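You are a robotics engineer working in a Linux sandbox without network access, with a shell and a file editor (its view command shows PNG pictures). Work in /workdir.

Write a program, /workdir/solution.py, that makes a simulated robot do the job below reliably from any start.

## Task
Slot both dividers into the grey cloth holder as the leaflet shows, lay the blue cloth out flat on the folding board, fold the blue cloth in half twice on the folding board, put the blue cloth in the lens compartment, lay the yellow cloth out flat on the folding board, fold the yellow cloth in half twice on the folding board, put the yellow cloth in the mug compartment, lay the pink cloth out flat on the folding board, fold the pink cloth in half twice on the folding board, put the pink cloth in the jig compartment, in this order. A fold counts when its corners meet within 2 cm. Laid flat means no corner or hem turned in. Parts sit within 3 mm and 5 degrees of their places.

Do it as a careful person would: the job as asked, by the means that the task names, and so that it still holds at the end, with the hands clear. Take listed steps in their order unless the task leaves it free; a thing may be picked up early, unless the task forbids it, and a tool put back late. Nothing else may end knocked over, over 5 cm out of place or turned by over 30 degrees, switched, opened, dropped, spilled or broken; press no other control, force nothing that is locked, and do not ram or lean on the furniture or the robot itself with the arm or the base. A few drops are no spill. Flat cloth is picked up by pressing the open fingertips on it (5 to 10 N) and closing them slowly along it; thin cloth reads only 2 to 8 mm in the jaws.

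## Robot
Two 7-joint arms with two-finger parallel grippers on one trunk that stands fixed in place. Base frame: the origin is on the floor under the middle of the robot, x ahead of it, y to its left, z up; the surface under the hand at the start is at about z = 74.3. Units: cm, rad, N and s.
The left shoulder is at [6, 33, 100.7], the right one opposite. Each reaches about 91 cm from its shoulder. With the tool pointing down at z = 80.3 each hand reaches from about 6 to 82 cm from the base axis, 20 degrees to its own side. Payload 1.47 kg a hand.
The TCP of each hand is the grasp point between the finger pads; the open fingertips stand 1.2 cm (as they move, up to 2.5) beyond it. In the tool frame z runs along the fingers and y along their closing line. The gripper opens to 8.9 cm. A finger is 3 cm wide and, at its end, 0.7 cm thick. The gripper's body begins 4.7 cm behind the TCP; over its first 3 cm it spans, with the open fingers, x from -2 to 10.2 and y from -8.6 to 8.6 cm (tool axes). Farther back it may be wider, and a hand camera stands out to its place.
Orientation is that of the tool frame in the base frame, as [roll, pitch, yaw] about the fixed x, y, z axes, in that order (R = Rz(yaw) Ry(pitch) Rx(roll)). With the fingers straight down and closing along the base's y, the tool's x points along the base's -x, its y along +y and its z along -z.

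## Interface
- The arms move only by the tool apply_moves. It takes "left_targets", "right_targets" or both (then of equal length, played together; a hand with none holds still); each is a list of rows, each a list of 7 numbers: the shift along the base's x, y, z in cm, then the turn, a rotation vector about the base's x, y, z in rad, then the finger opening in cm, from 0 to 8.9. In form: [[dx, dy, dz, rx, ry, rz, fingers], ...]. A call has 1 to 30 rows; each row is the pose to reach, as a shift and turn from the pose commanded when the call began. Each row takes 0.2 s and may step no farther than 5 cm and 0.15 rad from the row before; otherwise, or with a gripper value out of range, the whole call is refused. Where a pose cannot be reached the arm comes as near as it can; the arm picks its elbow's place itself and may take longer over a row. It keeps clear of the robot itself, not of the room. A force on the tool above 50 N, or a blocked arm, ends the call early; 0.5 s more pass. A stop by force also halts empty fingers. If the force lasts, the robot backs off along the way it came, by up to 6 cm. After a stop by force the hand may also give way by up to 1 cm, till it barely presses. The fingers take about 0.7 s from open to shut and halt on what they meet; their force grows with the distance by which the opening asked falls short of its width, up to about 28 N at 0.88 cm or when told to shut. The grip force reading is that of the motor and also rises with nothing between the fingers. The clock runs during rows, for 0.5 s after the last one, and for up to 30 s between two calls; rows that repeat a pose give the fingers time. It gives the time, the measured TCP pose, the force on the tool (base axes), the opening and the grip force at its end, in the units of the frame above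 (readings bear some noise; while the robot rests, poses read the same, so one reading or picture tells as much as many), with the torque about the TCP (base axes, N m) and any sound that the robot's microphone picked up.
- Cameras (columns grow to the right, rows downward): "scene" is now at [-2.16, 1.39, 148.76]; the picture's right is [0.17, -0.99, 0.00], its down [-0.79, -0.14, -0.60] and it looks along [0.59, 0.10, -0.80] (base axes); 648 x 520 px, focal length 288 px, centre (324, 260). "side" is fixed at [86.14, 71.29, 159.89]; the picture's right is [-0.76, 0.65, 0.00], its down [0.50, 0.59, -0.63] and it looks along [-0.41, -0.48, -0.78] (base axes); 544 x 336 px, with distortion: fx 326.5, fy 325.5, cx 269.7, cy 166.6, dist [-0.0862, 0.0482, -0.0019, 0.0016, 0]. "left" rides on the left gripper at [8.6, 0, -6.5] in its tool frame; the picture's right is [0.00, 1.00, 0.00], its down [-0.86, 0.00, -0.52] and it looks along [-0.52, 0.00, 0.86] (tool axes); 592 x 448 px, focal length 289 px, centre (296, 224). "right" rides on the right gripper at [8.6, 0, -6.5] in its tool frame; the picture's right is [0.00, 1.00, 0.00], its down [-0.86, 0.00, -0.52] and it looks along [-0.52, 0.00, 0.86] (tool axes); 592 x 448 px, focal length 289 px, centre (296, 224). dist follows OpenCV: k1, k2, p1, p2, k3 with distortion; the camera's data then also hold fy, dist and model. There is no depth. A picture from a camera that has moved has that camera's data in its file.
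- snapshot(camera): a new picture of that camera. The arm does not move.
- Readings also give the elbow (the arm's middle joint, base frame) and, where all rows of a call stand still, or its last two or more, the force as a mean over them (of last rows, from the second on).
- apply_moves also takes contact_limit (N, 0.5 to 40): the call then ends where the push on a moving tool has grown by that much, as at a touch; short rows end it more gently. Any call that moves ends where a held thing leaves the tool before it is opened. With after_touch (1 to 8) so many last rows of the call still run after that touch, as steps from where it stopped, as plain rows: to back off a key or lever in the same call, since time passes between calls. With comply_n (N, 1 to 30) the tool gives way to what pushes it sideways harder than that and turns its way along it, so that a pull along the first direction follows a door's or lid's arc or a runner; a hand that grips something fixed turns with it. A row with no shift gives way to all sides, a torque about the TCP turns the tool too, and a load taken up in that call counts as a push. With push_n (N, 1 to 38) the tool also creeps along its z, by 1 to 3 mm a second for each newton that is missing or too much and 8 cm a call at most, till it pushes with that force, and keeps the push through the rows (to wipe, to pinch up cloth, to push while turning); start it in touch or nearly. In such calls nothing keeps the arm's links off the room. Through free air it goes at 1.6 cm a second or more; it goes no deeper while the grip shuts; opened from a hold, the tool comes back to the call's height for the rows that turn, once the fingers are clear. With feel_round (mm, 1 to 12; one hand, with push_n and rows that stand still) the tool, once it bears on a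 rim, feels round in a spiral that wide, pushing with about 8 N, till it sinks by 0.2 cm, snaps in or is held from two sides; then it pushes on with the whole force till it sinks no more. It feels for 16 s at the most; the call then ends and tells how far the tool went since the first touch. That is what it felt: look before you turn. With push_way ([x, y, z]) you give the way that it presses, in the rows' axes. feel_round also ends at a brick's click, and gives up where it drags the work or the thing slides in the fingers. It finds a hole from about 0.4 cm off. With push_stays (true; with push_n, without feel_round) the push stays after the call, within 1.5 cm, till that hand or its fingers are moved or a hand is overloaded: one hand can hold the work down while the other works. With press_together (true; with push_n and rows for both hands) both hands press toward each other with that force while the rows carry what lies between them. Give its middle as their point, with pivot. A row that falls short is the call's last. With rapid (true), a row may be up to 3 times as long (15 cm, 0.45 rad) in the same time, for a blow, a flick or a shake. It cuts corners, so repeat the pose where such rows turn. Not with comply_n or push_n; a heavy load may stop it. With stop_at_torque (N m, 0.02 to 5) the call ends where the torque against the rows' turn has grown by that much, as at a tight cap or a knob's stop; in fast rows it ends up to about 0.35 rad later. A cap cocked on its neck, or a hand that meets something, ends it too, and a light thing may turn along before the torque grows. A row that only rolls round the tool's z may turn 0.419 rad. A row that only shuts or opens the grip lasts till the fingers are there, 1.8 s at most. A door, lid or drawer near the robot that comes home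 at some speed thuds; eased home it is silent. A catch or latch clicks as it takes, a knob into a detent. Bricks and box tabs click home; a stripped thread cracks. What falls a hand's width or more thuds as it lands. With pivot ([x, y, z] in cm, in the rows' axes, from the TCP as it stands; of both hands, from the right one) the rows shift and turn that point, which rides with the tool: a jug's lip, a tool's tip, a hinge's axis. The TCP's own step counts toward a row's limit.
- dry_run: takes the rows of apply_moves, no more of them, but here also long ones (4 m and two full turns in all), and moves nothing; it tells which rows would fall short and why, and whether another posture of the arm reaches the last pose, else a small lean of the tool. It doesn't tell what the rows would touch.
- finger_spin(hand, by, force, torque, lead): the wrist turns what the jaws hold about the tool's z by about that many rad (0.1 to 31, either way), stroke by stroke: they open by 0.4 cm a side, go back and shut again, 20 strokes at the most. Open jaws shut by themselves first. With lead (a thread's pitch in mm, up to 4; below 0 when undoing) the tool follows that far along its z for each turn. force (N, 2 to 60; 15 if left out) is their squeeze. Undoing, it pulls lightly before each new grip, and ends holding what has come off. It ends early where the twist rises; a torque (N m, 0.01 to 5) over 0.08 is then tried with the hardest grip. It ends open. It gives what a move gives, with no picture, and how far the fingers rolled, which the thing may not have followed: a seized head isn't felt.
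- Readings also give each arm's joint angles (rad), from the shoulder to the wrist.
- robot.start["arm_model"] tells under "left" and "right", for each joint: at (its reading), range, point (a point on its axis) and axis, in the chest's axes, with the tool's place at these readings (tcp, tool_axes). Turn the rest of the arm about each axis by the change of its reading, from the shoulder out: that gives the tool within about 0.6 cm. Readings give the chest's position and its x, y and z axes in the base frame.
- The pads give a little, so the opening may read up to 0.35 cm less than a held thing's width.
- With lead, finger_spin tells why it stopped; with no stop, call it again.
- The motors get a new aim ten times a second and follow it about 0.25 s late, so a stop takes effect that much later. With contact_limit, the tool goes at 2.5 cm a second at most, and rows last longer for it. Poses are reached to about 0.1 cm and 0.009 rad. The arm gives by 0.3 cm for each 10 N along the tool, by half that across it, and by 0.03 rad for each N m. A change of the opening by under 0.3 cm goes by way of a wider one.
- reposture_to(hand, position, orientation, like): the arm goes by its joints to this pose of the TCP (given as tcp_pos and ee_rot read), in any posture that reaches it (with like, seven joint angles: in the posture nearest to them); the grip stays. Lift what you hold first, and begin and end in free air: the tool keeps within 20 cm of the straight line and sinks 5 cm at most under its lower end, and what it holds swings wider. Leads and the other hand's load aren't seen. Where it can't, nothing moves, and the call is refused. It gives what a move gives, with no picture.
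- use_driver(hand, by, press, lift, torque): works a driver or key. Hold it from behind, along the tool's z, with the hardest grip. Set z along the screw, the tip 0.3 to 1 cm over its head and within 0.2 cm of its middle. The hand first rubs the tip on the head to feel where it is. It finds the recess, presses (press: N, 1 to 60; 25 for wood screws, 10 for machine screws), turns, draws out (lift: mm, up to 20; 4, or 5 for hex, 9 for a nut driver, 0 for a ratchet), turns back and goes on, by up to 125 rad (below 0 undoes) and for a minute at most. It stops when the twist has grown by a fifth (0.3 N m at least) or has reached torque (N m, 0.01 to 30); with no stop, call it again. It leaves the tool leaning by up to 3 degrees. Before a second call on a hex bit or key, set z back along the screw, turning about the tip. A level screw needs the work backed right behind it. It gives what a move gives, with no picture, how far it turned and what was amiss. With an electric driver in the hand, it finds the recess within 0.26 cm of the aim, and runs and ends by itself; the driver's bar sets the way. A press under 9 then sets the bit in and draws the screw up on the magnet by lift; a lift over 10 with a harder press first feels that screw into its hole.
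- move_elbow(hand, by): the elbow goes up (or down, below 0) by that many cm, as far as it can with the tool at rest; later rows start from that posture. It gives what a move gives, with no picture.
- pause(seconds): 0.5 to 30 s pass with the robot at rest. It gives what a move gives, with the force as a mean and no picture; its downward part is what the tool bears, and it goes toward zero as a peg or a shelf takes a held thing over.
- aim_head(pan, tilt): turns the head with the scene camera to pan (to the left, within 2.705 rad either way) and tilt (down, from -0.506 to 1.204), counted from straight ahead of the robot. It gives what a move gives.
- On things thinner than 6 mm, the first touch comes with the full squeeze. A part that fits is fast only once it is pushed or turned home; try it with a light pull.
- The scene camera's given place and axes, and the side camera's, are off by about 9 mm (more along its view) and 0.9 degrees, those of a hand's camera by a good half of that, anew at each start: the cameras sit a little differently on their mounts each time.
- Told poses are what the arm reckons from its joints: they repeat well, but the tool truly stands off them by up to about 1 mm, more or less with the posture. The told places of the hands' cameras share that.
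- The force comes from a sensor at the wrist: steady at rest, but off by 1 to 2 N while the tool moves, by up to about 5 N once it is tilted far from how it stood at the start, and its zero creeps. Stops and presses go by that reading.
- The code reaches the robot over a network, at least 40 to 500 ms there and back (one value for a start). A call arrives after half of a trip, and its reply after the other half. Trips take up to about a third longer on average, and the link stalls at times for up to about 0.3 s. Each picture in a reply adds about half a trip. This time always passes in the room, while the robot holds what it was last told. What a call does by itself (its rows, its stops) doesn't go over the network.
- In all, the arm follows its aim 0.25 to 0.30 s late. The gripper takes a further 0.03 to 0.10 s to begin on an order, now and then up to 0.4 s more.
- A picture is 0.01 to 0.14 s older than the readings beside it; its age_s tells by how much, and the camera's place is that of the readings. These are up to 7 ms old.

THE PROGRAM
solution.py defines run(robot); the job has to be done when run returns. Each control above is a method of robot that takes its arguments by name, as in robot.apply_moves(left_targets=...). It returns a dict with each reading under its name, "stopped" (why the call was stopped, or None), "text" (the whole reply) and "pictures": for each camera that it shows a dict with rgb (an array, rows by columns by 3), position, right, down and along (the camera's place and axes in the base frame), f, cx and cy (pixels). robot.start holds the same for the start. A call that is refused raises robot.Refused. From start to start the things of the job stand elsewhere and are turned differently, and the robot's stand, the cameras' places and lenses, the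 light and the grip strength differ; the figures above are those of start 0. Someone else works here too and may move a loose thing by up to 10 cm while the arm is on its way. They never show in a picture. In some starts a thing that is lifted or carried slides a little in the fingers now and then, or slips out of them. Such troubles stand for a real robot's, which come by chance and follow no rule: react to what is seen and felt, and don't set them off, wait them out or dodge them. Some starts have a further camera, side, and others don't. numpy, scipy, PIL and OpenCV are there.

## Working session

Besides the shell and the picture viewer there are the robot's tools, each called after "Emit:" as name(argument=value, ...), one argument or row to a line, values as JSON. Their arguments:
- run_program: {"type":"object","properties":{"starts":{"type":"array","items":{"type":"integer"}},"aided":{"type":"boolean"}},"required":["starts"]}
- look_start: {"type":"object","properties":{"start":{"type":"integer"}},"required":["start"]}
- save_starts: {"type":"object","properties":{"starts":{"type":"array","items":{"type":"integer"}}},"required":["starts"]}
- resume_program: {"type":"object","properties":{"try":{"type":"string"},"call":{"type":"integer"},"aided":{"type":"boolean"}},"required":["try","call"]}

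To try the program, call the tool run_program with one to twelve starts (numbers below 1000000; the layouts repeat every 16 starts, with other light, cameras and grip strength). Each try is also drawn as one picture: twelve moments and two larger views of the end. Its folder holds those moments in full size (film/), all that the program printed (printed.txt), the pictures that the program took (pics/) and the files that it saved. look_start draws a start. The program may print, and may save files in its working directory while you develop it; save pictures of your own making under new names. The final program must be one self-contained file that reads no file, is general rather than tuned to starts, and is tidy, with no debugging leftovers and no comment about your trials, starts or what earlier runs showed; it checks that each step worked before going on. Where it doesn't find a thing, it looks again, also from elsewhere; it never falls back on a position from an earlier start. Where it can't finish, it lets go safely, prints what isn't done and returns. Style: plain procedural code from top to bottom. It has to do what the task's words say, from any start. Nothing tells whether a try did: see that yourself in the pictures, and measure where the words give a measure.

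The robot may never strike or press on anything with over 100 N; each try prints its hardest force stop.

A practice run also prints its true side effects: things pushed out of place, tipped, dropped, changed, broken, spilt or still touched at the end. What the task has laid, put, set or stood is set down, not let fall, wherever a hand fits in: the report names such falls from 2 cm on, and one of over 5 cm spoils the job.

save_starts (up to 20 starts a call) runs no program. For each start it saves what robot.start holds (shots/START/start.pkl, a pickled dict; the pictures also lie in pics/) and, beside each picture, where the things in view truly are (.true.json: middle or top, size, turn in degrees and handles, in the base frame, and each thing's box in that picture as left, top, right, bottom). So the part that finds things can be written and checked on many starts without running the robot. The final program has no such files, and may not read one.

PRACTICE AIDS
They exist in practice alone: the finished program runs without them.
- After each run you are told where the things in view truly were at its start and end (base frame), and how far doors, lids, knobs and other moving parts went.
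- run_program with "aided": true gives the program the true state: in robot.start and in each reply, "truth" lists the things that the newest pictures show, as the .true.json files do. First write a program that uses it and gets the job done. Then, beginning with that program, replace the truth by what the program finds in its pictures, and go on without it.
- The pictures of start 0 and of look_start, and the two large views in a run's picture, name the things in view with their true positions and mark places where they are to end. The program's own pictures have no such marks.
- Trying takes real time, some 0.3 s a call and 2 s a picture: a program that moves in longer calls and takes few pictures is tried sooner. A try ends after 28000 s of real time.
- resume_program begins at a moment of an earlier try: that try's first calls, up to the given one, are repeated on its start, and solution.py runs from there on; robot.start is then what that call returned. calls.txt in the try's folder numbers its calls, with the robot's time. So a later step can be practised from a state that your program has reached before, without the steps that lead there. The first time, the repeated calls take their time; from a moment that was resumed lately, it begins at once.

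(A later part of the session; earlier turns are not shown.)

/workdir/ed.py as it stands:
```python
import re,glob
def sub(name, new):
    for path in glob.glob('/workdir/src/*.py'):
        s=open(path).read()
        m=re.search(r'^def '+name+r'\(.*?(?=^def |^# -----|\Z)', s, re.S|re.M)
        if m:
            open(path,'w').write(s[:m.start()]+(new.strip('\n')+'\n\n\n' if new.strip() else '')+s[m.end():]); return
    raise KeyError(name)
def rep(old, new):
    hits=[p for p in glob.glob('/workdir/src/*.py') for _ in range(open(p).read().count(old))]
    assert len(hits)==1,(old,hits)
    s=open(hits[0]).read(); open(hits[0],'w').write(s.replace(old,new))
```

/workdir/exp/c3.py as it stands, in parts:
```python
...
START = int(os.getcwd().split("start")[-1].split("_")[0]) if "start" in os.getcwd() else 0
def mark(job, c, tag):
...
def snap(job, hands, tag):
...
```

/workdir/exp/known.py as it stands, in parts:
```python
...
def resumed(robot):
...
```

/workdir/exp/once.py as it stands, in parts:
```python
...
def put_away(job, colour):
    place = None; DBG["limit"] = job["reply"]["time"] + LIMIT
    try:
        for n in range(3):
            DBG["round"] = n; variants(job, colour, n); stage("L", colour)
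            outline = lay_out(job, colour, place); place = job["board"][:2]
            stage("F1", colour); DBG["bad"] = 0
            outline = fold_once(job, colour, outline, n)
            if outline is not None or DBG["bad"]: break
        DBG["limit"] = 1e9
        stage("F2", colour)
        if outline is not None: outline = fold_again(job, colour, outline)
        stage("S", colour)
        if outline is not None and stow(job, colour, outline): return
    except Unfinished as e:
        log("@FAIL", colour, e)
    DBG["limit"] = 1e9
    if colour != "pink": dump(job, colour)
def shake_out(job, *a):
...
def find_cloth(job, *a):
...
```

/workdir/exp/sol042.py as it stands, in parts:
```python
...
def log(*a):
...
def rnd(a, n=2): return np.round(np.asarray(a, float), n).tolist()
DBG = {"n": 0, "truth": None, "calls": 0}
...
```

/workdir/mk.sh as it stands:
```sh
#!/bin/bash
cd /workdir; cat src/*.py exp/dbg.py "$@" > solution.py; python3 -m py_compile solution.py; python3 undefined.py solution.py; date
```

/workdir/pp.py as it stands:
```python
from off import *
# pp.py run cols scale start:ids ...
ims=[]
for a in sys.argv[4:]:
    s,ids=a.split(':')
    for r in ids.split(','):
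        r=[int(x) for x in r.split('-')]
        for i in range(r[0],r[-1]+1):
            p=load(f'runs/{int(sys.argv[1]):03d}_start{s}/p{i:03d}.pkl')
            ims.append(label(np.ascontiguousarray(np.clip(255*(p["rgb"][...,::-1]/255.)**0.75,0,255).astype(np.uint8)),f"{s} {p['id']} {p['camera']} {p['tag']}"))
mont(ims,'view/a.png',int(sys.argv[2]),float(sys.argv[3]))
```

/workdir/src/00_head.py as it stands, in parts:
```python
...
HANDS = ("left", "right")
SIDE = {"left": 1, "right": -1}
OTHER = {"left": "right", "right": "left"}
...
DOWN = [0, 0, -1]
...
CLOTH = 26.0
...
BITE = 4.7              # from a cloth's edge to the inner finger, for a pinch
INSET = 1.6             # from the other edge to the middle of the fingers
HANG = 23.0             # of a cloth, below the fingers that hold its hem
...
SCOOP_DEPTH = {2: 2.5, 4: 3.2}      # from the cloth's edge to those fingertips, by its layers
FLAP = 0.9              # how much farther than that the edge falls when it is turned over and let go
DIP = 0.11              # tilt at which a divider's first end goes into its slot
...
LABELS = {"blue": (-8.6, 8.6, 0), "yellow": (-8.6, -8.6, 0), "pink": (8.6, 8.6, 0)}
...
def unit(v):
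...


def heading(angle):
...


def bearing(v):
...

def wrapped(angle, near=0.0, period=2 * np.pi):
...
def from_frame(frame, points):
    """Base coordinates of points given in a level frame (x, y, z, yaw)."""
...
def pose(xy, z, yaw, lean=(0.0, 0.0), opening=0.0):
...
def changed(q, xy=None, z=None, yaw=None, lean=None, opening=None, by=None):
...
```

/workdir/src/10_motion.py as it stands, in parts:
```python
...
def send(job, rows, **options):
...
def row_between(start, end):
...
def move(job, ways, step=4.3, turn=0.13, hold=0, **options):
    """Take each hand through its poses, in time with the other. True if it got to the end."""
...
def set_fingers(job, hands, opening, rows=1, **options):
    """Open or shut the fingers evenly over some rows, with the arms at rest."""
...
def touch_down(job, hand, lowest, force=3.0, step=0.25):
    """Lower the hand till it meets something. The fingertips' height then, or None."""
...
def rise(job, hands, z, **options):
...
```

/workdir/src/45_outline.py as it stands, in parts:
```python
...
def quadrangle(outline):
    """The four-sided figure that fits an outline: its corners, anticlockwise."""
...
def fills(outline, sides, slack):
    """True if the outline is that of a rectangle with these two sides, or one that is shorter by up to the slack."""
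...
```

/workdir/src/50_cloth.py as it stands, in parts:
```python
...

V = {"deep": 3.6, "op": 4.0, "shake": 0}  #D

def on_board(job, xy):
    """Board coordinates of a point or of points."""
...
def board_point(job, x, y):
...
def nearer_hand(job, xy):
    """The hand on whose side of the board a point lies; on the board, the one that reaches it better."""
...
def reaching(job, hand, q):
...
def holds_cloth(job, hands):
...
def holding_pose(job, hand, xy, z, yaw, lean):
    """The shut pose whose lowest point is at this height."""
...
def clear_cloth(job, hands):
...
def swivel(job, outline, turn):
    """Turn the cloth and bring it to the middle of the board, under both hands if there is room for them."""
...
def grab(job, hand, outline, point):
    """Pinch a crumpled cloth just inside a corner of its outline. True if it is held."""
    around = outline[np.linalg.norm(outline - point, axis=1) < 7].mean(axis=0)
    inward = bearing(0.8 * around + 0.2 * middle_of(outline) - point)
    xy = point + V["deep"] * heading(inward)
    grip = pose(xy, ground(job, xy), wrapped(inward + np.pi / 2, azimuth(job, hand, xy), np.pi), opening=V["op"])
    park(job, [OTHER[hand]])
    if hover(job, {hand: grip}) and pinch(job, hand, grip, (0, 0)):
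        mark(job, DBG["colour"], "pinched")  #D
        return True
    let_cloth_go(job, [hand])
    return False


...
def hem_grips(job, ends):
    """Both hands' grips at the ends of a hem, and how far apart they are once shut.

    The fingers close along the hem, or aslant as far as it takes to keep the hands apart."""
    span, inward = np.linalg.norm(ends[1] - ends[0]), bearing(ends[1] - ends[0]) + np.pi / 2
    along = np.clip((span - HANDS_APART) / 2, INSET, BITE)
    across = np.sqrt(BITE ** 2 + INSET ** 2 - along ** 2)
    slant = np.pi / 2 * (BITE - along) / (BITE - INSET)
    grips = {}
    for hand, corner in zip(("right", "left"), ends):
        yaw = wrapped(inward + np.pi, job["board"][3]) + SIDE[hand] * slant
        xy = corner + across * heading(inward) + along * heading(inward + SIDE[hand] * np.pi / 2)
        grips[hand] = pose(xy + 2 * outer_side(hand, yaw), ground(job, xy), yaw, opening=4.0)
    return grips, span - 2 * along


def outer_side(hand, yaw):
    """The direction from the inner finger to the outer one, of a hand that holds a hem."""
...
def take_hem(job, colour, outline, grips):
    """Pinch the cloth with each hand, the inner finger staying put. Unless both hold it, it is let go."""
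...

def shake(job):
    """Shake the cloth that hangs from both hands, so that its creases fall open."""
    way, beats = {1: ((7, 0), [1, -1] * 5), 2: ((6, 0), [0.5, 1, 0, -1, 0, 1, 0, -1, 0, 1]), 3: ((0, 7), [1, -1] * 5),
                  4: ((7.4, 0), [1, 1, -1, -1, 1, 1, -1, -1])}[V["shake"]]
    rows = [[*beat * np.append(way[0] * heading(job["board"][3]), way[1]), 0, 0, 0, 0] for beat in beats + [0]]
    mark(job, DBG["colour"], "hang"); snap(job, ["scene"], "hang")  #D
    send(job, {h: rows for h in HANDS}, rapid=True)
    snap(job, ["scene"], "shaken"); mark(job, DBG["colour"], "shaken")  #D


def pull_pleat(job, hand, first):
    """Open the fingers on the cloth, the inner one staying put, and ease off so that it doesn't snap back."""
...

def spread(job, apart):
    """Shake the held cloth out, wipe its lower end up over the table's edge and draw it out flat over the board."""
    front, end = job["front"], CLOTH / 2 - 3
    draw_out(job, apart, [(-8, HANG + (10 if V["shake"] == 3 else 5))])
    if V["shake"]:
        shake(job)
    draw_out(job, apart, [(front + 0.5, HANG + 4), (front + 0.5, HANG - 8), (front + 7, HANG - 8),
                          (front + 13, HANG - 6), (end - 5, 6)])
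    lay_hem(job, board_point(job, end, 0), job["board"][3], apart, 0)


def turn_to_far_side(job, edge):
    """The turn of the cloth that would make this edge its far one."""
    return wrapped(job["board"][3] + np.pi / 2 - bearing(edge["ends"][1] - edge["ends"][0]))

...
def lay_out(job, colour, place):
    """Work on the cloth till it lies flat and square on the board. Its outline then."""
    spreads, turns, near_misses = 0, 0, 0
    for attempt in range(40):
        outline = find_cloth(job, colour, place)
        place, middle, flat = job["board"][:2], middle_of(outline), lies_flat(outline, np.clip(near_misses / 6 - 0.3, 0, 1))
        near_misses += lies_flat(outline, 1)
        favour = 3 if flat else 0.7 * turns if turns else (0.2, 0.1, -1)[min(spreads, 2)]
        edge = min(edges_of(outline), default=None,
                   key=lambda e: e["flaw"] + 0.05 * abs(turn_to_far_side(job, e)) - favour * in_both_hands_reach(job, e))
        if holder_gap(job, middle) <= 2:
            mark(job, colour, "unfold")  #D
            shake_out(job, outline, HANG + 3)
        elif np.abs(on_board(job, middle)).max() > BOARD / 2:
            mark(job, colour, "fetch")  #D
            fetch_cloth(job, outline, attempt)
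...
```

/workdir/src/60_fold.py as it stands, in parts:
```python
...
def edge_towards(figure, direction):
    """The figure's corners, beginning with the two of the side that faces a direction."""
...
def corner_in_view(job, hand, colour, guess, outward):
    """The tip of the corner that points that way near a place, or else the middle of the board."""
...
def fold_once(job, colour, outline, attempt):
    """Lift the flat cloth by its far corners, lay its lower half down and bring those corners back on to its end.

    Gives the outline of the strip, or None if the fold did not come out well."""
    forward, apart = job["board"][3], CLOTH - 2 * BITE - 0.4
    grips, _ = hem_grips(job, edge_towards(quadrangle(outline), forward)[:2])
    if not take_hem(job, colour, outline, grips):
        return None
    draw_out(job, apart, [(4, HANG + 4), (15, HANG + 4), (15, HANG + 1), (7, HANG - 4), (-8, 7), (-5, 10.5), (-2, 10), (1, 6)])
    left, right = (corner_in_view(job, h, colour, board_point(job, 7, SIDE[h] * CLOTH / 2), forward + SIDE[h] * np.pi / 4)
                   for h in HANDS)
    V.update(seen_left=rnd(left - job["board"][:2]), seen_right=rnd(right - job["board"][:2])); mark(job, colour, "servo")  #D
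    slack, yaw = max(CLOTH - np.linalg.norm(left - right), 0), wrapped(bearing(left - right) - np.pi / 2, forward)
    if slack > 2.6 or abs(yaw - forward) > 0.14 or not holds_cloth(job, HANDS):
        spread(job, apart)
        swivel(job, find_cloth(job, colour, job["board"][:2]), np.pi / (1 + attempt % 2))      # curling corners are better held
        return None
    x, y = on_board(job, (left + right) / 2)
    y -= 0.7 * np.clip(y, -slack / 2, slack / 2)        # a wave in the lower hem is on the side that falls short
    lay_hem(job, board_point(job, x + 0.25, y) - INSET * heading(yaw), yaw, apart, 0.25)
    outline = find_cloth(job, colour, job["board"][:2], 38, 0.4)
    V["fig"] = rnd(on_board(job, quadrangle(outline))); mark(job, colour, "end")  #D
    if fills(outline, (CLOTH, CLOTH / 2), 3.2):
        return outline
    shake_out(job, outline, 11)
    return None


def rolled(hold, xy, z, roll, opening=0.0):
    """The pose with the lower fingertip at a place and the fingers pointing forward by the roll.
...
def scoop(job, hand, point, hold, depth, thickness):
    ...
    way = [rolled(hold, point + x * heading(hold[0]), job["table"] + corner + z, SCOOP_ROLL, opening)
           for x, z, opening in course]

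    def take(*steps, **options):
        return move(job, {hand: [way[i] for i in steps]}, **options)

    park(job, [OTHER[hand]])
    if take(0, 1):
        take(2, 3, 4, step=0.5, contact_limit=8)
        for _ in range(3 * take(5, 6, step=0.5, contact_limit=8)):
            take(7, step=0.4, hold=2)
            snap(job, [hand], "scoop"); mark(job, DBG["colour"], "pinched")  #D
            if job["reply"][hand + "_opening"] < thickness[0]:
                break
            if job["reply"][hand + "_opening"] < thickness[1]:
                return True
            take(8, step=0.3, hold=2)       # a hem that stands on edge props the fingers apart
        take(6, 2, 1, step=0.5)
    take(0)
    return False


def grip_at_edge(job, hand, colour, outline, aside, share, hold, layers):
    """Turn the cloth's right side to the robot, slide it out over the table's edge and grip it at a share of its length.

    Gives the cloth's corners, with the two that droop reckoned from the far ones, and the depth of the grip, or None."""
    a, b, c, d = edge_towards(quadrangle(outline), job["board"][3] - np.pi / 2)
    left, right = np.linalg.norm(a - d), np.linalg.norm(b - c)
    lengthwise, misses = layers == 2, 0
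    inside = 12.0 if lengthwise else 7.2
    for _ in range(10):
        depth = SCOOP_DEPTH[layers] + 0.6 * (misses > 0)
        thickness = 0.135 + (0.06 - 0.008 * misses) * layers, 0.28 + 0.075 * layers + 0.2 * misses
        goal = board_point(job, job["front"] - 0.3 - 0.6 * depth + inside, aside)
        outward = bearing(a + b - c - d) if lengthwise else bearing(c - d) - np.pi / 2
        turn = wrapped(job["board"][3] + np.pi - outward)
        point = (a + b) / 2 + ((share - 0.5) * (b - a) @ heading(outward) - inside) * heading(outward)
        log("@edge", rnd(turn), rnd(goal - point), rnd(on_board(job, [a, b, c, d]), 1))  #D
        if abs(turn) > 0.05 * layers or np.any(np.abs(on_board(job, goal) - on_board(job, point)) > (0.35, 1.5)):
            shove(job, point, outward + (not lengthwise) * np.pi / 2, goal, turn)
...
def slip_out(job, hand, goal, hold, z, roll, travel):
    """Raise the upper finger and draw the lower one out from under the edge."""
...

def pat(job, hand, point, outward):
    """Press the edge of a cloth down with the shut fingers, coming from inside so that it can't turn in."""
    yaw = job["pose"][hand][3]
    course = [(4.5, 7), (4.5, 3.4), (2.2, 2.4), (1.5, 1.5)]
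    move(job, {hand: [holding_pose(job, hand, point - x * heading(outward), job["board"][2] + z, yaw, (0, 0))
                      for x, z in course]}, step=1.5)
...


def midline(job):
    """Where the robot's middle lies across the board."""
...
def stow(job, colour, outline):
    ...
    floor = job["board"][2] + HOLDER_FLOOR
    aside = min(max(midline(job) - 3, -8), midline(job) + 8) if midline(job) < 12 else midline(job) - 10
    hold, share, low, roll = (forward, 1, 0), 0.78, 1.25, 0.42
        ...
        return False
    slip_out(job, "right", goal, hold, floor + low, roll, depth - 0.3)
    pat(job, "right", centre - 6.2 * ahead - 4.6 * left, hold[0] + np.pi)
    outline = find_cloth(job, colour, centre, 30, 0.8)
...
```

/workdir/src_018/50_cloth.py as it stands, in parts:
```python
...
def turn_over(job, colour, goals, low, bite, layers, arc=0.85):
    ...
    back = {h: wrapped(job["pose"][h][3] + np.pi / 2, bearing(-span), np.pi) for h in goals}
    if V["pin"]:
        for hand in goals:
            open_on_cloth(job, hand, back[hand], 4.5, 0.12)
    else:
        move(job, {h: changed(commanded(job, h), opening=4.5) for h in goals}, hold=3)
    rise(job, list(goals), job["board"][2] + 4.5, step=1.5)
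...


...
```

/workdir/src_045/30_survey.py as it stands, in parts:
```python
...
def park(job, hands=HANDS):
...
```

View /workdir/view/a.png

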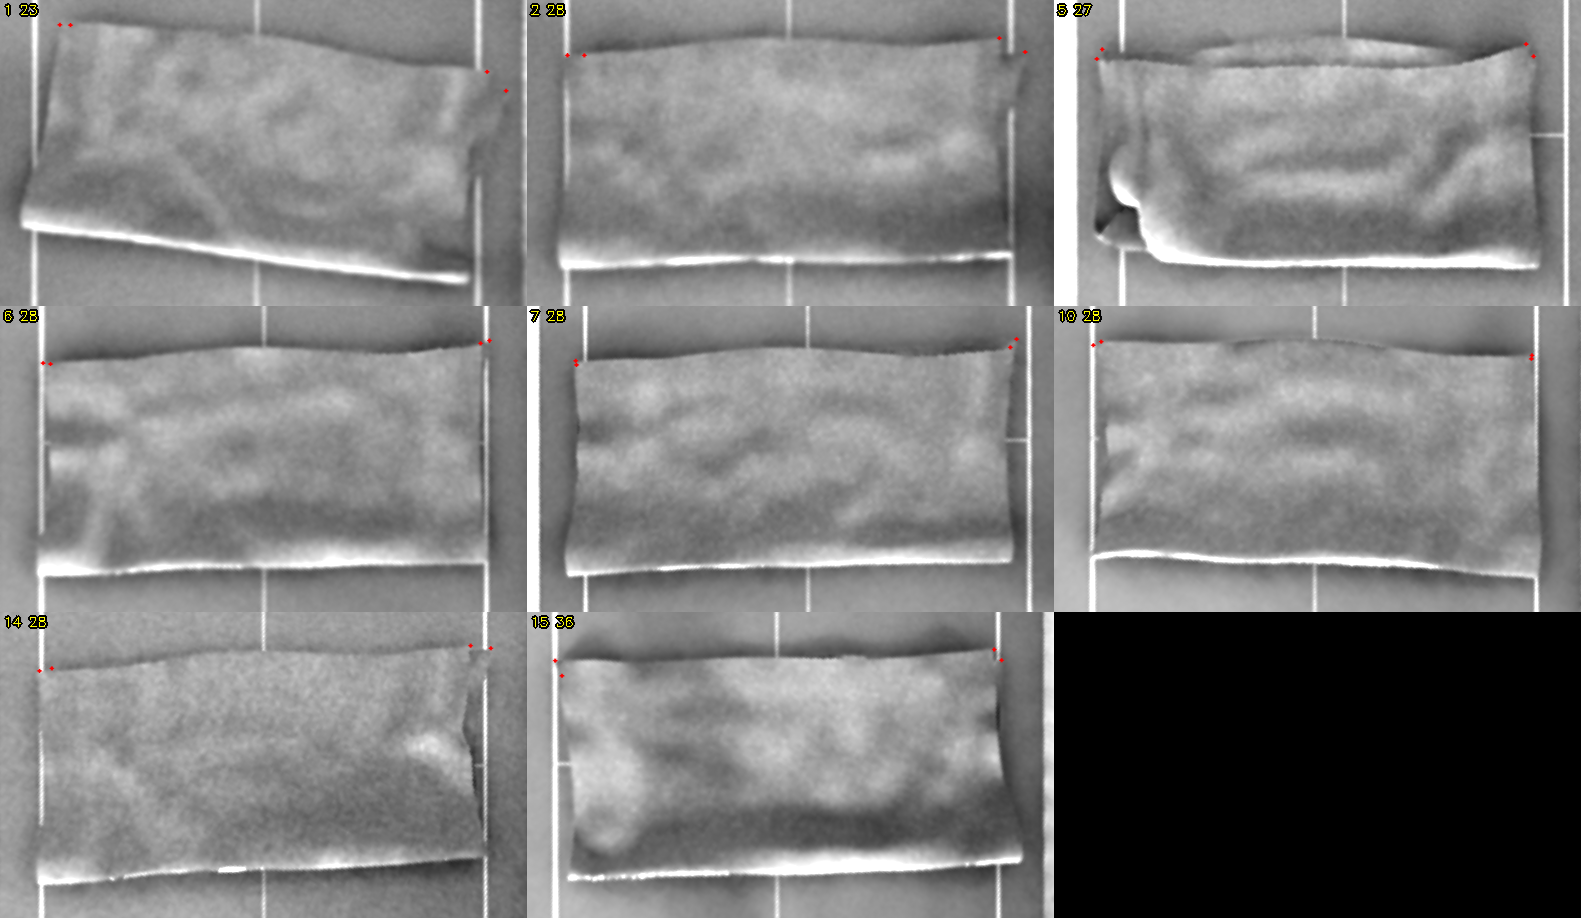

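```bash
cd /workdir; sed -i "s/s,ids=a.split(':')/s,ids=a.split(':'); s=s.strip('byp')/" pp.py; python3 pp.py 46 3 0.8 1:31 14:34 6:35 1:28 14:31 6:31 && echo ok
```

```text
ok
```

View /workdir/view/a.png

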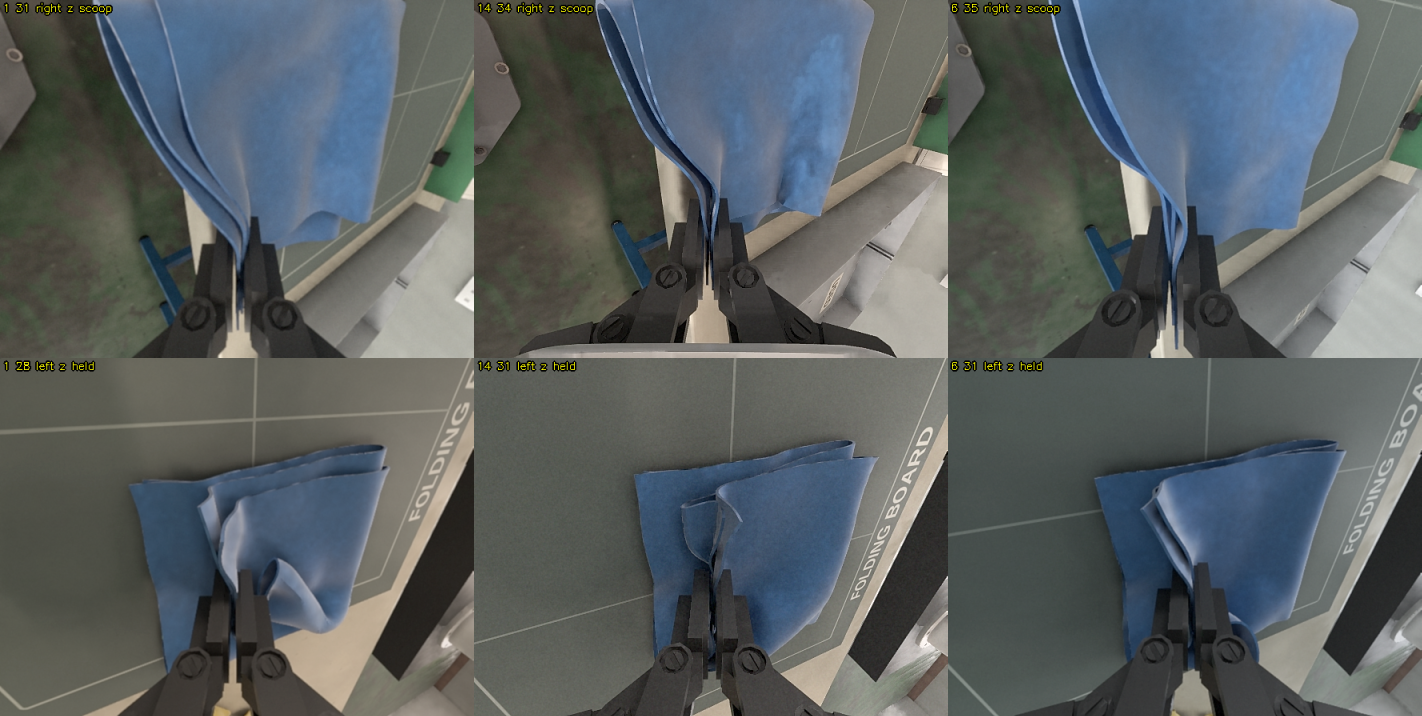

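```bash
cd /workdir; cp -r src src_046; grep -l dry_run exp/*.py; grep -h -A6 dry_run exp/*.py | head -30; cat > exp/e22.py <<'E'
def variants(*a): pass
def run(robot):
    job = resumed(robot)
    def at(x, z, lean, apart=16, dy=0):
        return {h: reaching(job, h, pose(board_point(job, x, SIDE[h] * apart / 2 + dy), job["board"][2] + z, 0, (lean, 0))) for h in HANDS}
    park(job)
    move(job, at(-8, 28, 0))
    for lean in (0, -0.2, -0.4):
        for back in (1, 3, 5, 7):
            a, b = at(job["front"] - back, 24, lean), at(job["front"] - back + 2, 15, lean)
            rows = {h + "_targets": np.array([row_between(job["pose"][h], a[h]), row_between(job["pose"][h], b[h])]).tolist() for h in HANDS}
            r = robot.dry_run(**rows)
            log("@dry", lean, back, r["text"][:330].replace("\n", " "))
    raise SystemExit
E
sed -i 's/    raise SystemExit//' exp/e22.py; ./mk.sh exp/c3.py exp/known.py exp/e22.py
```

```text
exp/e14.py
                    t = robot.dry_run(**{hand + "_targets": np.array(rows).tolist()})["text"]
                    m = re.search(r"joint (\d)", t)
                    out += "." if "short" not in t or "short by" not in t else m.group(1) if m else "B" if "body" in t else "O" if "other arm" in t else "S" if "stretched" in t else "I" if "itself" in t else "?"
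                    if out[-1] == "?": last = t
                log("@", hand[0], "out" if yaw * s > 0 else "in ", r, "%5.2f" % p, x, out)
    log("@", last)
undefined set() unused {'_photo', 'traced', 'closeup', 'layout'}
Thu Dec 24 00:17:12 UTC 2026
```

Emit:
run_program(
  starts=[2,13,4],
  aided=true,
)

```text
start 2: the program ran to its end; ended at 8 s after 14 calls; force stops 0; side effects: none; picture: runs/047_start2/film.png
truly, at the start (base frame, cm): green divider middle [59.0, -21.5, 76.6], turned -90.0 degrees; orange divider middle [63.0, -21.5, 76.6], turned -90.0 degrees; blue cloth middle [33.3, 11.3, 75.5], its own corners [[40.1, 2.5, 77.0], [45.5, 19.4, 74.2], [25.6, 20.7, 74.1], [27.1, 0.8, 74.3]], 44% lying open; folding board top [40.0, -21.5, 74.3], turned 90.0 degrees; lens compartment top [33.9, -49.9, 74.4], turned 90.0 degrees; yellow cloth middle [44.8, 8.5, 75.5], its own corners [[39.1, -0.5, 74.1], [48.6, -0.4, 74.1], [50.0, 15.8, 74.1], [39.6, 14.1, 74.1]], 31% lying open; mug compartment top [33.9, -67.1, 74.4], turned 90.0 degrees; pink cloth middle [63.1, 11.5, 74.2], its own corners [[75.2, -3.1, 74.1], [77.8, 22.6, 74.2], [51.7, 25.6, 74.1], [49.7, 0.0, 76.1]], 100% lying open; jig compartment top [51.1, -49.9, 74.4], turned 90.0 degrees; leaflet middle [75.1, -25.8, 87.3], turned -92.0 degrees
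truly, at the end (base frame, cm): green divider middle [59.0, -21.5, 76.6], turned -90.0 degrees; orange divider middle [63.0, -21.5, 76.6], turned -90.0 degrees; blue cloth middle [33.3, 11.3, 75.5], its own corners [[40.1, 2.5, 77.0], [45.5, 19.4, 74.2], [25.6, 20.7, 74.1], [27.1, 0.8, 74.3]], 44% lying open; folding board top [40.0, -21.5, 74.3], turned 90.0 degrees; lens compartment top [33.9, -49.9, 74.4], turned 90.0 degrees; yellow cloth middle [44.8, 8.5, 75.5], its own corners [[39.1, -0.5, 74.1], [48.6, -0.4, 74.1], [50.0, 15.8, 74.1], [39.6, 14.1, 74.1]], 31% lying open; mug compartment top [33.9, -67.1, 74.4], turned 90.0 degrees; pink cloth middle [63.1, 11.5, 74.2], its own corners [[75.2, -3.1, 74.1], [77.8, 22.6, 74.2], [51.7, 25.6, 74.1], [49.7, 0.0, 76.1]], 100% lying open; jig compartment top [51.1, -49.9, 74.4], turned 90.0 degrees

start 13: the program ran to its end; ended at 11 s after 14 calls; force stops 0; side effects: none; picture: runs/047_start13/film.png
truly, at the start (base frame, cm): green divider middle [59.0, -31.5, 76.6], turned -90.0 degrees; orange divider middle [63.0, -31.5, 76.6], turned -90.0 degrees; blue cloth middle [34.0, 3.1, 75.6], its own corners [[41.7, -4.7, 76.8], [45.8, 12.1, 74.1], [25.0, 10.7, 75.1], [26.9, -10.1, 74.3]], 52% lying open; folding board top [40.0, -31.5, 74.3], turned 90.0 degrees; lens compartment top [33.9, -59.9, 74.4], turned 90.0 degrees; yellow cloth middle [44.8, -1.5, 75.5], its own corners [[39.0, -10.4, 74.1], [48.7, -10.4, 74.1], [50.0, 5.8, 74.1], [39.6, 4.2, 74.1]], 31% lying open; mug compartment top [33.9, -77.1, 74.4], turned 90.0 degrees; pink cloth middle [60.9, 2.4, 75.3], its own corners [[67.2, -5.4, 75.4], [72.3, 10.6, 74.1], [51.2, 9.8, 74.4], [50.9, -7.6, 74.1]], 48%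 lying open; jig compartment top [51.1, -59.9, 74.4], turned 90.0 degrees; leaflet middle [79.0, -22.8, 87.3], turned -83.0 degrees
truly, at the end (base frame, cm): green divider middle [59.0, -31.5, 76.6], turned -90.0 degrees; orange divider middle [63.0, -31.5, 76.6], turned -90.0 degrees; blue cloth middle [34.0, 3.1, 75.6], its own corners [[41.7, -4.7, 76.8], [45.8, 12.1, 74.1], [25.0, 10.7, 75.1], [26.9, -10.1, 74.3]], 52% lying open; folding board top [40.0, -31.5, 74.3], turned 90.0 degrees; lens compartment top [33.9, -59.9, 74.4], turned 90.0 degrees; yellow cloth middle [44.8, -1.5, 75.5], its own corners [[39.0, -10.4, 74.1], [48.7, -10.4, 74.1], [50.0, 5.8, 74.1], [39.6, 4.2, 74.1]], 31% lying open; mug compartment top [33.9, -77.1, 74.4], turned 90.0 degrees; pink cloth middle [60.9, 2.4, 75.3], its own corners [[67.2, -5.4, 75.4], [72.3, 10.6, 74.1], [51.2, 9.8, 74.4], [50.9, -7.6, 74.1]], 48% lying open; jig compartment top [51.1, -59.9, 74.4], turned 90.0 degrees

start 4: the program ran to its end; ended at 9 s after 14 calls; force stops 0; side effects: none; picture: runs/047_start4/film.png
truly, at the start (base frame, cm): green divider middle [64.0, -6.5, 76.6], turned -90.0 degrees; orange divider middle [67.9, -6.8, 76.6], turned -90.0 degrees; blue cloth middle [35.3, 20.9, 75.2], its own corners [[38.3, 11.7, 74.1], [44.9, 29.6, 76.2], [28.0, 30.6, 74.1], [25.9, 11.8, 74.3]], 50% lying open; folding board top [45.0, -6.5, 74.3], turned 90.0 degrees; lens compartment top [38.9, -34.9, 74.4], turned 90.0 degrees; yellow cloth middle [49.8, 23.5, 75.5], its own corners [[44.6, 14.4, 74.1], [53.7, 14.6, 74.1], [55.0, 30.8, 74.1], [44.6, 29.2, 74.1]], 31% lying open; mug compartment top [38.9, -52.1, 74.4], turned 90.0 degrees; pink cloth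 middle [69.0, 25.9, 74.1], its own corners [[83.0, 12.9, 74.1], [82.2, 38.8, 74.2], [55.9, 38.3, 74.1], [56.7, 12.6, 74.2]], 100% lying open; jig compartment top [56.1, -34.9, 74.4], turned 90.0 degrees; leaflet middle [82.6, -12.2, 87.3], turned -94.0 degrees
truly, at the end (base frame, cm): green divider middle [64.0, -6.5, 76.6], turned -90.0 degrees; orange divider middle [67.9, -6.8, 76.6], turned -90.0 degrees; blue cloth middle [35.3, 20.9, 75.2], its own corners [[38.3, 11.7, 74.1], [44.9, 29.6, 76.2], [28.0, 30.6, 74.1], [25.9, 11.8, 74.3]], 50% lying open; folding board top [45.0, -6.5, 74.3], turned 90.0 degrees; lens compartment top [38.9, -34.9, 74.4], turned 90.0 degrees; yellow cloth middle [49.8, 23.5, 75.5], its own corners [[44.6, 14.4, 74.1], [53.7, 14.6, 74.1], [55.0, 30.8, 74.1], [44.6, 29.2, 74.1]], 31% lying open; mug compartment top [38.9, -52.1, 74.4], turned 90.0 degrees; pink cloth middle [69.0, 25.9, 74.1], its own corners [[83.0, 12.9, 74.1], [82.2, 38.8, 74.2], [55.9, 38.3, 74.1], [56.7, 12.6, 74.2]], 100% lying open; jig compartment top [56.1, -34.9, 74.4], turned 90.0 degrees
```

```bash
cd /workdir; for s in 2 13 4; do echo $s; grep @dry runs/047_start$s/log.txt | cut -c1-260; done
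```

```text
2
@dry 0 1 every row is in reach
@dry 0 3 every row is in reach
@dry 0 5 every row is in reach
@dry 0 7 right hand would fall short: row 2 (row 2: the arm would meet the robot's body; short by 5.8 cm and 0.0 rad; no clear posture reaches the last pose from here; it does with the tool turned by [-0.192, 0.192, 0.0] rad about the base axes)
@dry -0.2 1 every row is in reach
@dry -0.2 3 every row is in reach
@dry -0.2 5 every row is in reach
@dry -0.2 7 every row is in reach
@dry -0.4 1 every row is in reach
@dry -0.4 3 every row is in reach
@dry -0.4 5 every row is in reach
@dry -0.4 7 every row is in reach
13
@dry 0 1 every row is in reach
@dry 0 3 left hand would fall short: row 2 (row 2: the arm would meet the other arm; short by 4.9 cm and 0.0 rad; no clear posture reaches the last pose from here; it does with the tool turned by [-0.192, 0.192, 0.0] rad about the base axes)
@dry 0 5 left hand would fall short: row 1 (row 1: the arm would meet the other arm; short by 1.2 cm and 0.0 rad; no clear posture reaches the last pose from here; it does with the tool turned by [-0.524, 0.0, 0.0] rad about the base axes)
@dry 0 7 left hand would fall short: row 1, 2 (row 1: the arm would meet the other arm; short by 3.3 cm and 0.0 rad; no clear posture reaches the last pose from here; it does with the tool turned by [-0.367, 0.367, 0.0] rad about the base axes) right hand woul
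@dry -0.2 1 every row is in reach
@dry -0.2 3 every row is in reach
@dry -0.2 5 left hand would fall short: row 1, 2 (row 1: the arm would meet the other arm; short by 0.9 cm and 0.017 rad; no clear posture reaches the last pose from here; it does with the tool turned by [-0.175, 0.192, 0.035] rad about the base axes)
@dry -0.2 7 left hand would fall short: row 1, 2 (row 1: the arm would meet the other arm; short by 3.1 cm and 0.035 rad; no clear posture reaches the last pose from here; it does with the tool turned by [-0.506, 0.0, 0.105] rad about the base axes)
@dry -0.4 1 every row is in reach
@dry -0.4 3 every row is in reach
@dry -0.4 5 left hand would fall short: row 1 (row 1: the arm would meet the other arm; short by 0.9 cm and 0.017 rad; another posture of the arm reaches the last pose)
@dry -0.4 7 left hand would fall short: row 1, 2 (row 1: the arm would meet the other arm; short by 2.9 cm and 0.07 rad; no clear posture reaches the last pose from here; it does with the tool turned by [-0.244, 0.0, 0.105] rad about the base axes)
4
@dry 0 1 every row is in reach
@dry 0 3 every row is in reach
@dry 0 5 every row is in reach
@dry 0 7 every row is in reach
@dry -0.2 1 every row is in reach
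@dry -0.2 3 every row is in reach
@dry -0.2 5 every row is in reach
@dry -0.2 7 every row is in reach
@dry -0.4 1 every row is in reach
@dry -0.4 3 every row is in reach
@dry -0.4 5 every row is in reach
@dry -0.4 7 every row is in reach
```

```bash
cd /workdir; cat > /tmp/e.py <<'E'
import sys; sys.path.insert(0,'/workdir')
from ed import *
rep('V = {"deep": 3.6, "op": 4.0, "shake": 0}  #D','V = {"shake": 0, "lift": 0.25, "crease": 0, "pin": 1, "d2": 2.5}  #D')
rep('V["deep"] * heading','3.6 * heading')
rep('opening=V["op"])','opening=4.0)')
sub('draw_out','''
def draw_out(job, apart, course, lean=0.0):
    """Lift the hem that the hands hold, set it square across the board and take it along a course of (x, height)."""
    outward = np.mean([job["pose"][h][3] for h in HANDS])
    rising = min(job["pose"][h][2] for h in HANDS) < job["board"][2] + 10
    ways = {}
    for hand in HANDS:
        q = job["pose"][hand]
        points = from_frame(job["board"], [(x, SIDE[hand] * apart / 2, z) for x, z in course])
        way = [changed(q, by=-6 * heading(outward), z=job["board"][2] + 12)] if rising else []
        way += [pose(p, p[2], q[3] + job["board"][3] - outward, lean * heading(job["board"][3])) for p in points]
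        ways[hand] = [reaching(job, hand, p) for p in way]
    if not move(job, ways, step=2.2):
        move(job, {h: ways[h][-1:] for h in HANDS}, step=2.2)
''')
sub('shake','''
def shake(job):
    """Swing the cloth that hangs from both hands to and fro, so that its creases fall open."""
    rows = [[*x * heading(job["board"][3]), 0, 0, 0, 0, 0] for x in (3, 6, 0, -6, 0, 6, 0, -6, 0, 4, 0, -2, 0, 0, 0, 0)]
    mark(job, DBG["colour"], "hang")  #D
    send(job, {h: rows for h in HANDS}, rapid=True)
    mark(job, DBG["colour"], "shaken")  #D
''')
sub('lay_hem','''
def steer_hem(job, middle, yaw, apart, course):
    """Take the held hem near its place, by stages of (slack, distance before the place, height, step)."""
    for slack, back, height, step in course:
        places = {h: middle + (apart - slack) / 2 * outer_side(h, yaw) - back * heading(yaw) for h in HANDS}
        yaws = {h: job["pose"][h][3] + yaw - np.mean([job["pose"][g][3] for g in HANDS]) for h in HANDS}
        move(job, {h: holding_pose(job, h, places[h], job["board"][2] + height, yaws[h], -0.03 * outer_side(h, yaws[h]))
                   for h in HANDS}, step=step)
        mark(job, DBG["colour"], "steer %.1f %.1f" % (slack, back))  #D


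def lay_hem(job, middle, yaw, apart, height):
    """Set the pinches down with their flaps trailing outward. In turn one hand pins the cloth, the other flattens it."""
    steer_hem(job, middle, yaw, apart, [(0, 0.3, height + 1.4, 0.9), (1.6, 0, height + 0.5, 0.4), (0, 0, height + 0.35, 0.4)])
    mark(job, DBG["colour"], "held")  #D
    for hand in HANDS:
        touch_down(job, hand, job["table"] - 0.3)
    for first, hand in itertools.product((0.7, 2.4), HANDS):
        set_fingers(job, [OTHER[hand]], job["opening"][OTHER[hand]], 3, push_n=9, push_way=DOWN, push_stays=True)
        if job["opening"][hand] > first:
            lifted = changed(job["pose"][hand], by=(0, 0, 1.6))
            closer = changed(lifted, by=(first - lifted[6]) / 2 * outer_side(hand, lifted[3]), opening=first)
            move(job, {hand: [lifted, lifted, closer, closer, changed(closer, by=(0, 0, -1.3))]}, step=0.8)
            touch_down(job, hand, job["table"] - 0.3, force=2)
        pull_pleat(job, hand, first)
        mark(job, DBG["colour"], "pull %s %d" % (hand, first))  #D
    mark(job, DBG["colour"], "open"); snap(job, HANDS, "open")  #D
    clear_cloth(job, HANDS)
''')
sub('spread','''
def spread(job, apart):
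    """Shake the held cloth out, wipe its lower end up over the table's edge and draw it out flat over the board."""
    front, end = job["front"], CLOTH / 2 - 3
    room = min(np.linalg.norm(board_point(job, front, 0) - job["shoulder"][h][:2]) - 12.5 for h in HANDS)
    behind = front - np.clip(room, 0, 5)
    draw_out(job, apart, [(-8, HANG + 5)])
    if V["shake"]:
        shake(job)
    draw_out(job, apart, [(behind, HANG + 4), (behind, HANG), (behind + 2, HANG - 8)], -0.2)
    mark(job, DBG["colour"], "behind"); snap(job, ["scene"], "hang")  #D
    draw_out(job, apart, [(front + 7, HANG - 8), (front + 13, HANG - 6), (end - 5, 6), (end - 1.5, 2.5)])
    lay_hem(job, board_point(job, end, 0), job["board"][3], apart, 0)
''')
rep('0.7 * turns if turns','0.3 * turns if turns')
sub('fold_once','''
def lower_hem(job, colour):
    """The middle and yaw of the hem that lies ahead of the hands, or None if it is curled or askew."""
    forward = job["board"][3]
    left, right = (corner_in_view(job, h, colour, board_point(job, 7, SIDE[h] * CLOTH / 2), forward + SIDE[h] * np.pi / 4)
                   for h in HANDS)
    V.update(seen_left=rnd(left - job["board"][:2]), seen_right=rnd(right - job["board"][:2])); mark(job, colour, "servo" if job["pose"]["left"][2] > 79 else "servo2")  #D
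    slack, yaw = max(CLOTH - np.linalg.norm(left - right), 0), wrapped(bearing(left - right) - np.pi / 2, forward)
    x, y = on_board(job, (left + right) / 2)
    y -= 0.7 * np.clip(y, -slack / 2, slack / 2)        # a wave in the hem is on the side that falls short
    return (board_point(job, x, y), yaw) if slack < 2.6 and abs(yaw - forward) < 0.14 else None


def press_crease(job, outline):
    """Press the strip's fold flat, from its middle to its ends."""
    a, b = edge_towards(quadrangle(outline), job["board"][3] + np.pi)[:2]
    hand, yaw = nearer_hand(job, job["board"]), bearing(b - a) + np.pi / 2
    for y in (4.7, -4.7, -8.2, 8.2):
        place = (a + b) / 2 + y * unit(b - a) + 0.8 * heading(yaw)
        move(job, {hand: reaching(job, hand, pose(place, job["board"][2] + 3, yaw, opening=7))})
        touch_down(job, hand, job["table"] - 1, force=5, step=0.45)
        rise(job, [hand], job["board"][2] + 3, step=1.5)
    clear_cloth(job, [hand])


def fold_once(job, colour, outline, attempt):
    """Lift the flat cloth by its far corners, lay its lower half down and bring those corners back on to its end.

    Gives the outline of the strip, or None if the fold did not come out well."""
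    apart = CLOTH - 2 * BITE - 0.4
    grips, _ = hem_grips(job, edge_towards(quadrangle(outline), job["board"][3])[:2])
    if not take_hem(job, colour, outline, grips):
        return None
    draw_out(job, apart, [(4, HANG + 4), (15, HANG + 4), (15, HANG - 1), (7, HANG - 5.5), (-8, 7), (-5, 10.5), (-2, 10), (1, 6)])
    hem = lower_hem(job, colour)
    if hem is None or not holds_cloth(job, HANDS):
        spread(job, apart)
        swivel(job, find_cloth(job, colour, job["board"][:2]), np.pi / (1 + attempt % 2))      # curling corners are better held
        return None
    steer_hem(job, *hem, apart, [(0, INSET + 1.5, 2.8, 1.5), (0, INSET + 0.3, 1.4 + V["lift"], 0.7)])
    middle, yaw = lower_hem(job, colour) or hem
    lay_hem(job, middle - INSET * heading(yaw), yaw, apart, V["lift"])
    outline = find_cloth(job, colour, job["board"][:2], 38, 0.4)
    if V["crease"] and fills(outline, (CLOTH, CLOTH / 2), 3.2):  #D
        mark(job, colour, "loose"); press_crease(job, outline); outline = find_cloth(job, colour, job["board"][:2], 38, 0.4)  #D
    V["fig"] = rnd(on_board(job, quadrangle(outline))); mark(job, colour, "end")  #D
    if fills(outline, (CLOTH, CLOTH / 2), 3.2):
        return outline
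    shake_out(job, outline, 11)
    return None
''')
rep('''        take(2, 3, 4, step=0.5, contact_limit=8)
        for _ in range(3 * take(5, 6, step=0.5, contact_limit=8)):''','''        under_cloth = take(2, 3, 4, step=0.5, contact_limit=8) or job["pose"][hand][2] < way[3][2] + 0.3
        for _ in range(3 * (under_cloth and take(5, 6, step=0.5, contact_limit=8))):''')
rep('''        take(6, 2, 1, step=0.5)
''','''        take(*(6, 2, 1) if under_cloth else (2, 1), step=0.5)
''')
rep('depth = SCOOP_DEPTH[layers] + 0.6','depth = (V["d2"] if layers == 2 else SCOOP_DEPTH[layers]) + 0.6')
rep('FLAP = 0.9 ','FLAP = 0.4 ')
rep('else midline(job) - 10','else midline(job) - 7')
rep('''def pat(job''','''def pin_and_open(job, hand, goal, hold, floor):
    """Hold the cloth down with the upper finger and take the lower one away, so that it drags no layer along."""
    move(job, {hand: rolled(hold, goal, floor + 0.9, 0.26)}, step=0.5)
    touch_down(job, hand, floor - 0.3)
    mark(job, DBG["colour"], "held"); snap(job, [hand], "held")  #D
    z, ahead = job["pose"][hand][2], heading(hold[0])
    way = [rolled(hold, goal + (0.2 - w) * ahead, z - 0.3 * w / (w + 0.7), 0.3 / (w + 0.7), w) for w in (0.5, 0.5, 0.5, 1.2, 2, 3)]
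    move(job, {hand: way}, step=0.2, hold=2, **{})
    mark(job, DBG["colour"], "pinned"); snap(job, [hand], "held")  #D
    move(job, {hand: [changed(way[-1], by=(0, 0, 1)), changed(way[-1], by=(*-0.6 * ahead, 5))]}, step=0.8)
    mark(job, DBG["colour"], "out")  #D


def pat(job''')
rep(', hold=2, **{})',', hold=2)')
rep('''    slip_out(job, "right", goal, hold, floor + low, roll, depth - 0.3)
''','''    if V["pin"]:
        pin_and_open(job, "right", goal, hold, floor)
    else:
        slip_out(job, "right", goal, hold, floor + low, roll, depth - 0.3)
''')
E
python3 /tmp/e.py
cat > exp/e23.py <<'E'
LIMIT, END = 420, 1500
STARTS = [130, 141, 128, 129, 132, 133, 135, 137, 142, 143, 131, 136]
def variants(job, colour, n):
    j = 3 * STARTS.index(START) + list(LABELS).index(colour)
    V.update(shake=j % 2, lift=(0.25, 0.55)[j // 2 % 2], crease=j // 4 % 2, pin=int((j + j // 4) % 4 > 0), d2=(2.5, 3.1)[(j + j // 2 + j // 8) % 2])
E
./mk.sh exp/c3.py exp/once.py exp/e23.py
```

```text
undefined set() unused {'_photo', 'traced', 'closeup', 'layout'}
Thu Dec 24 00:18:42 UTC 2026
```

```bash
cd /workdir; python3 - <<'E'
from ed import *
rep('(0.5, 0.5, 0.5, 1.2, 2, 3)','(0.5, 0.5, 0.5, 1.2, 1.9, 2.6)')
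rep('by=(*-0.6 * ahead, 5))]','by=(*-0.8 * ahead, 5))]')
E
./mk.sh exp/c3.py exp/once.py exp/e23.py
```

```text
undefined set() unused {'traced', '_photo', 'closeup', 'layout'}
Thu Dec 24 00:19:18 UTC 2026
```

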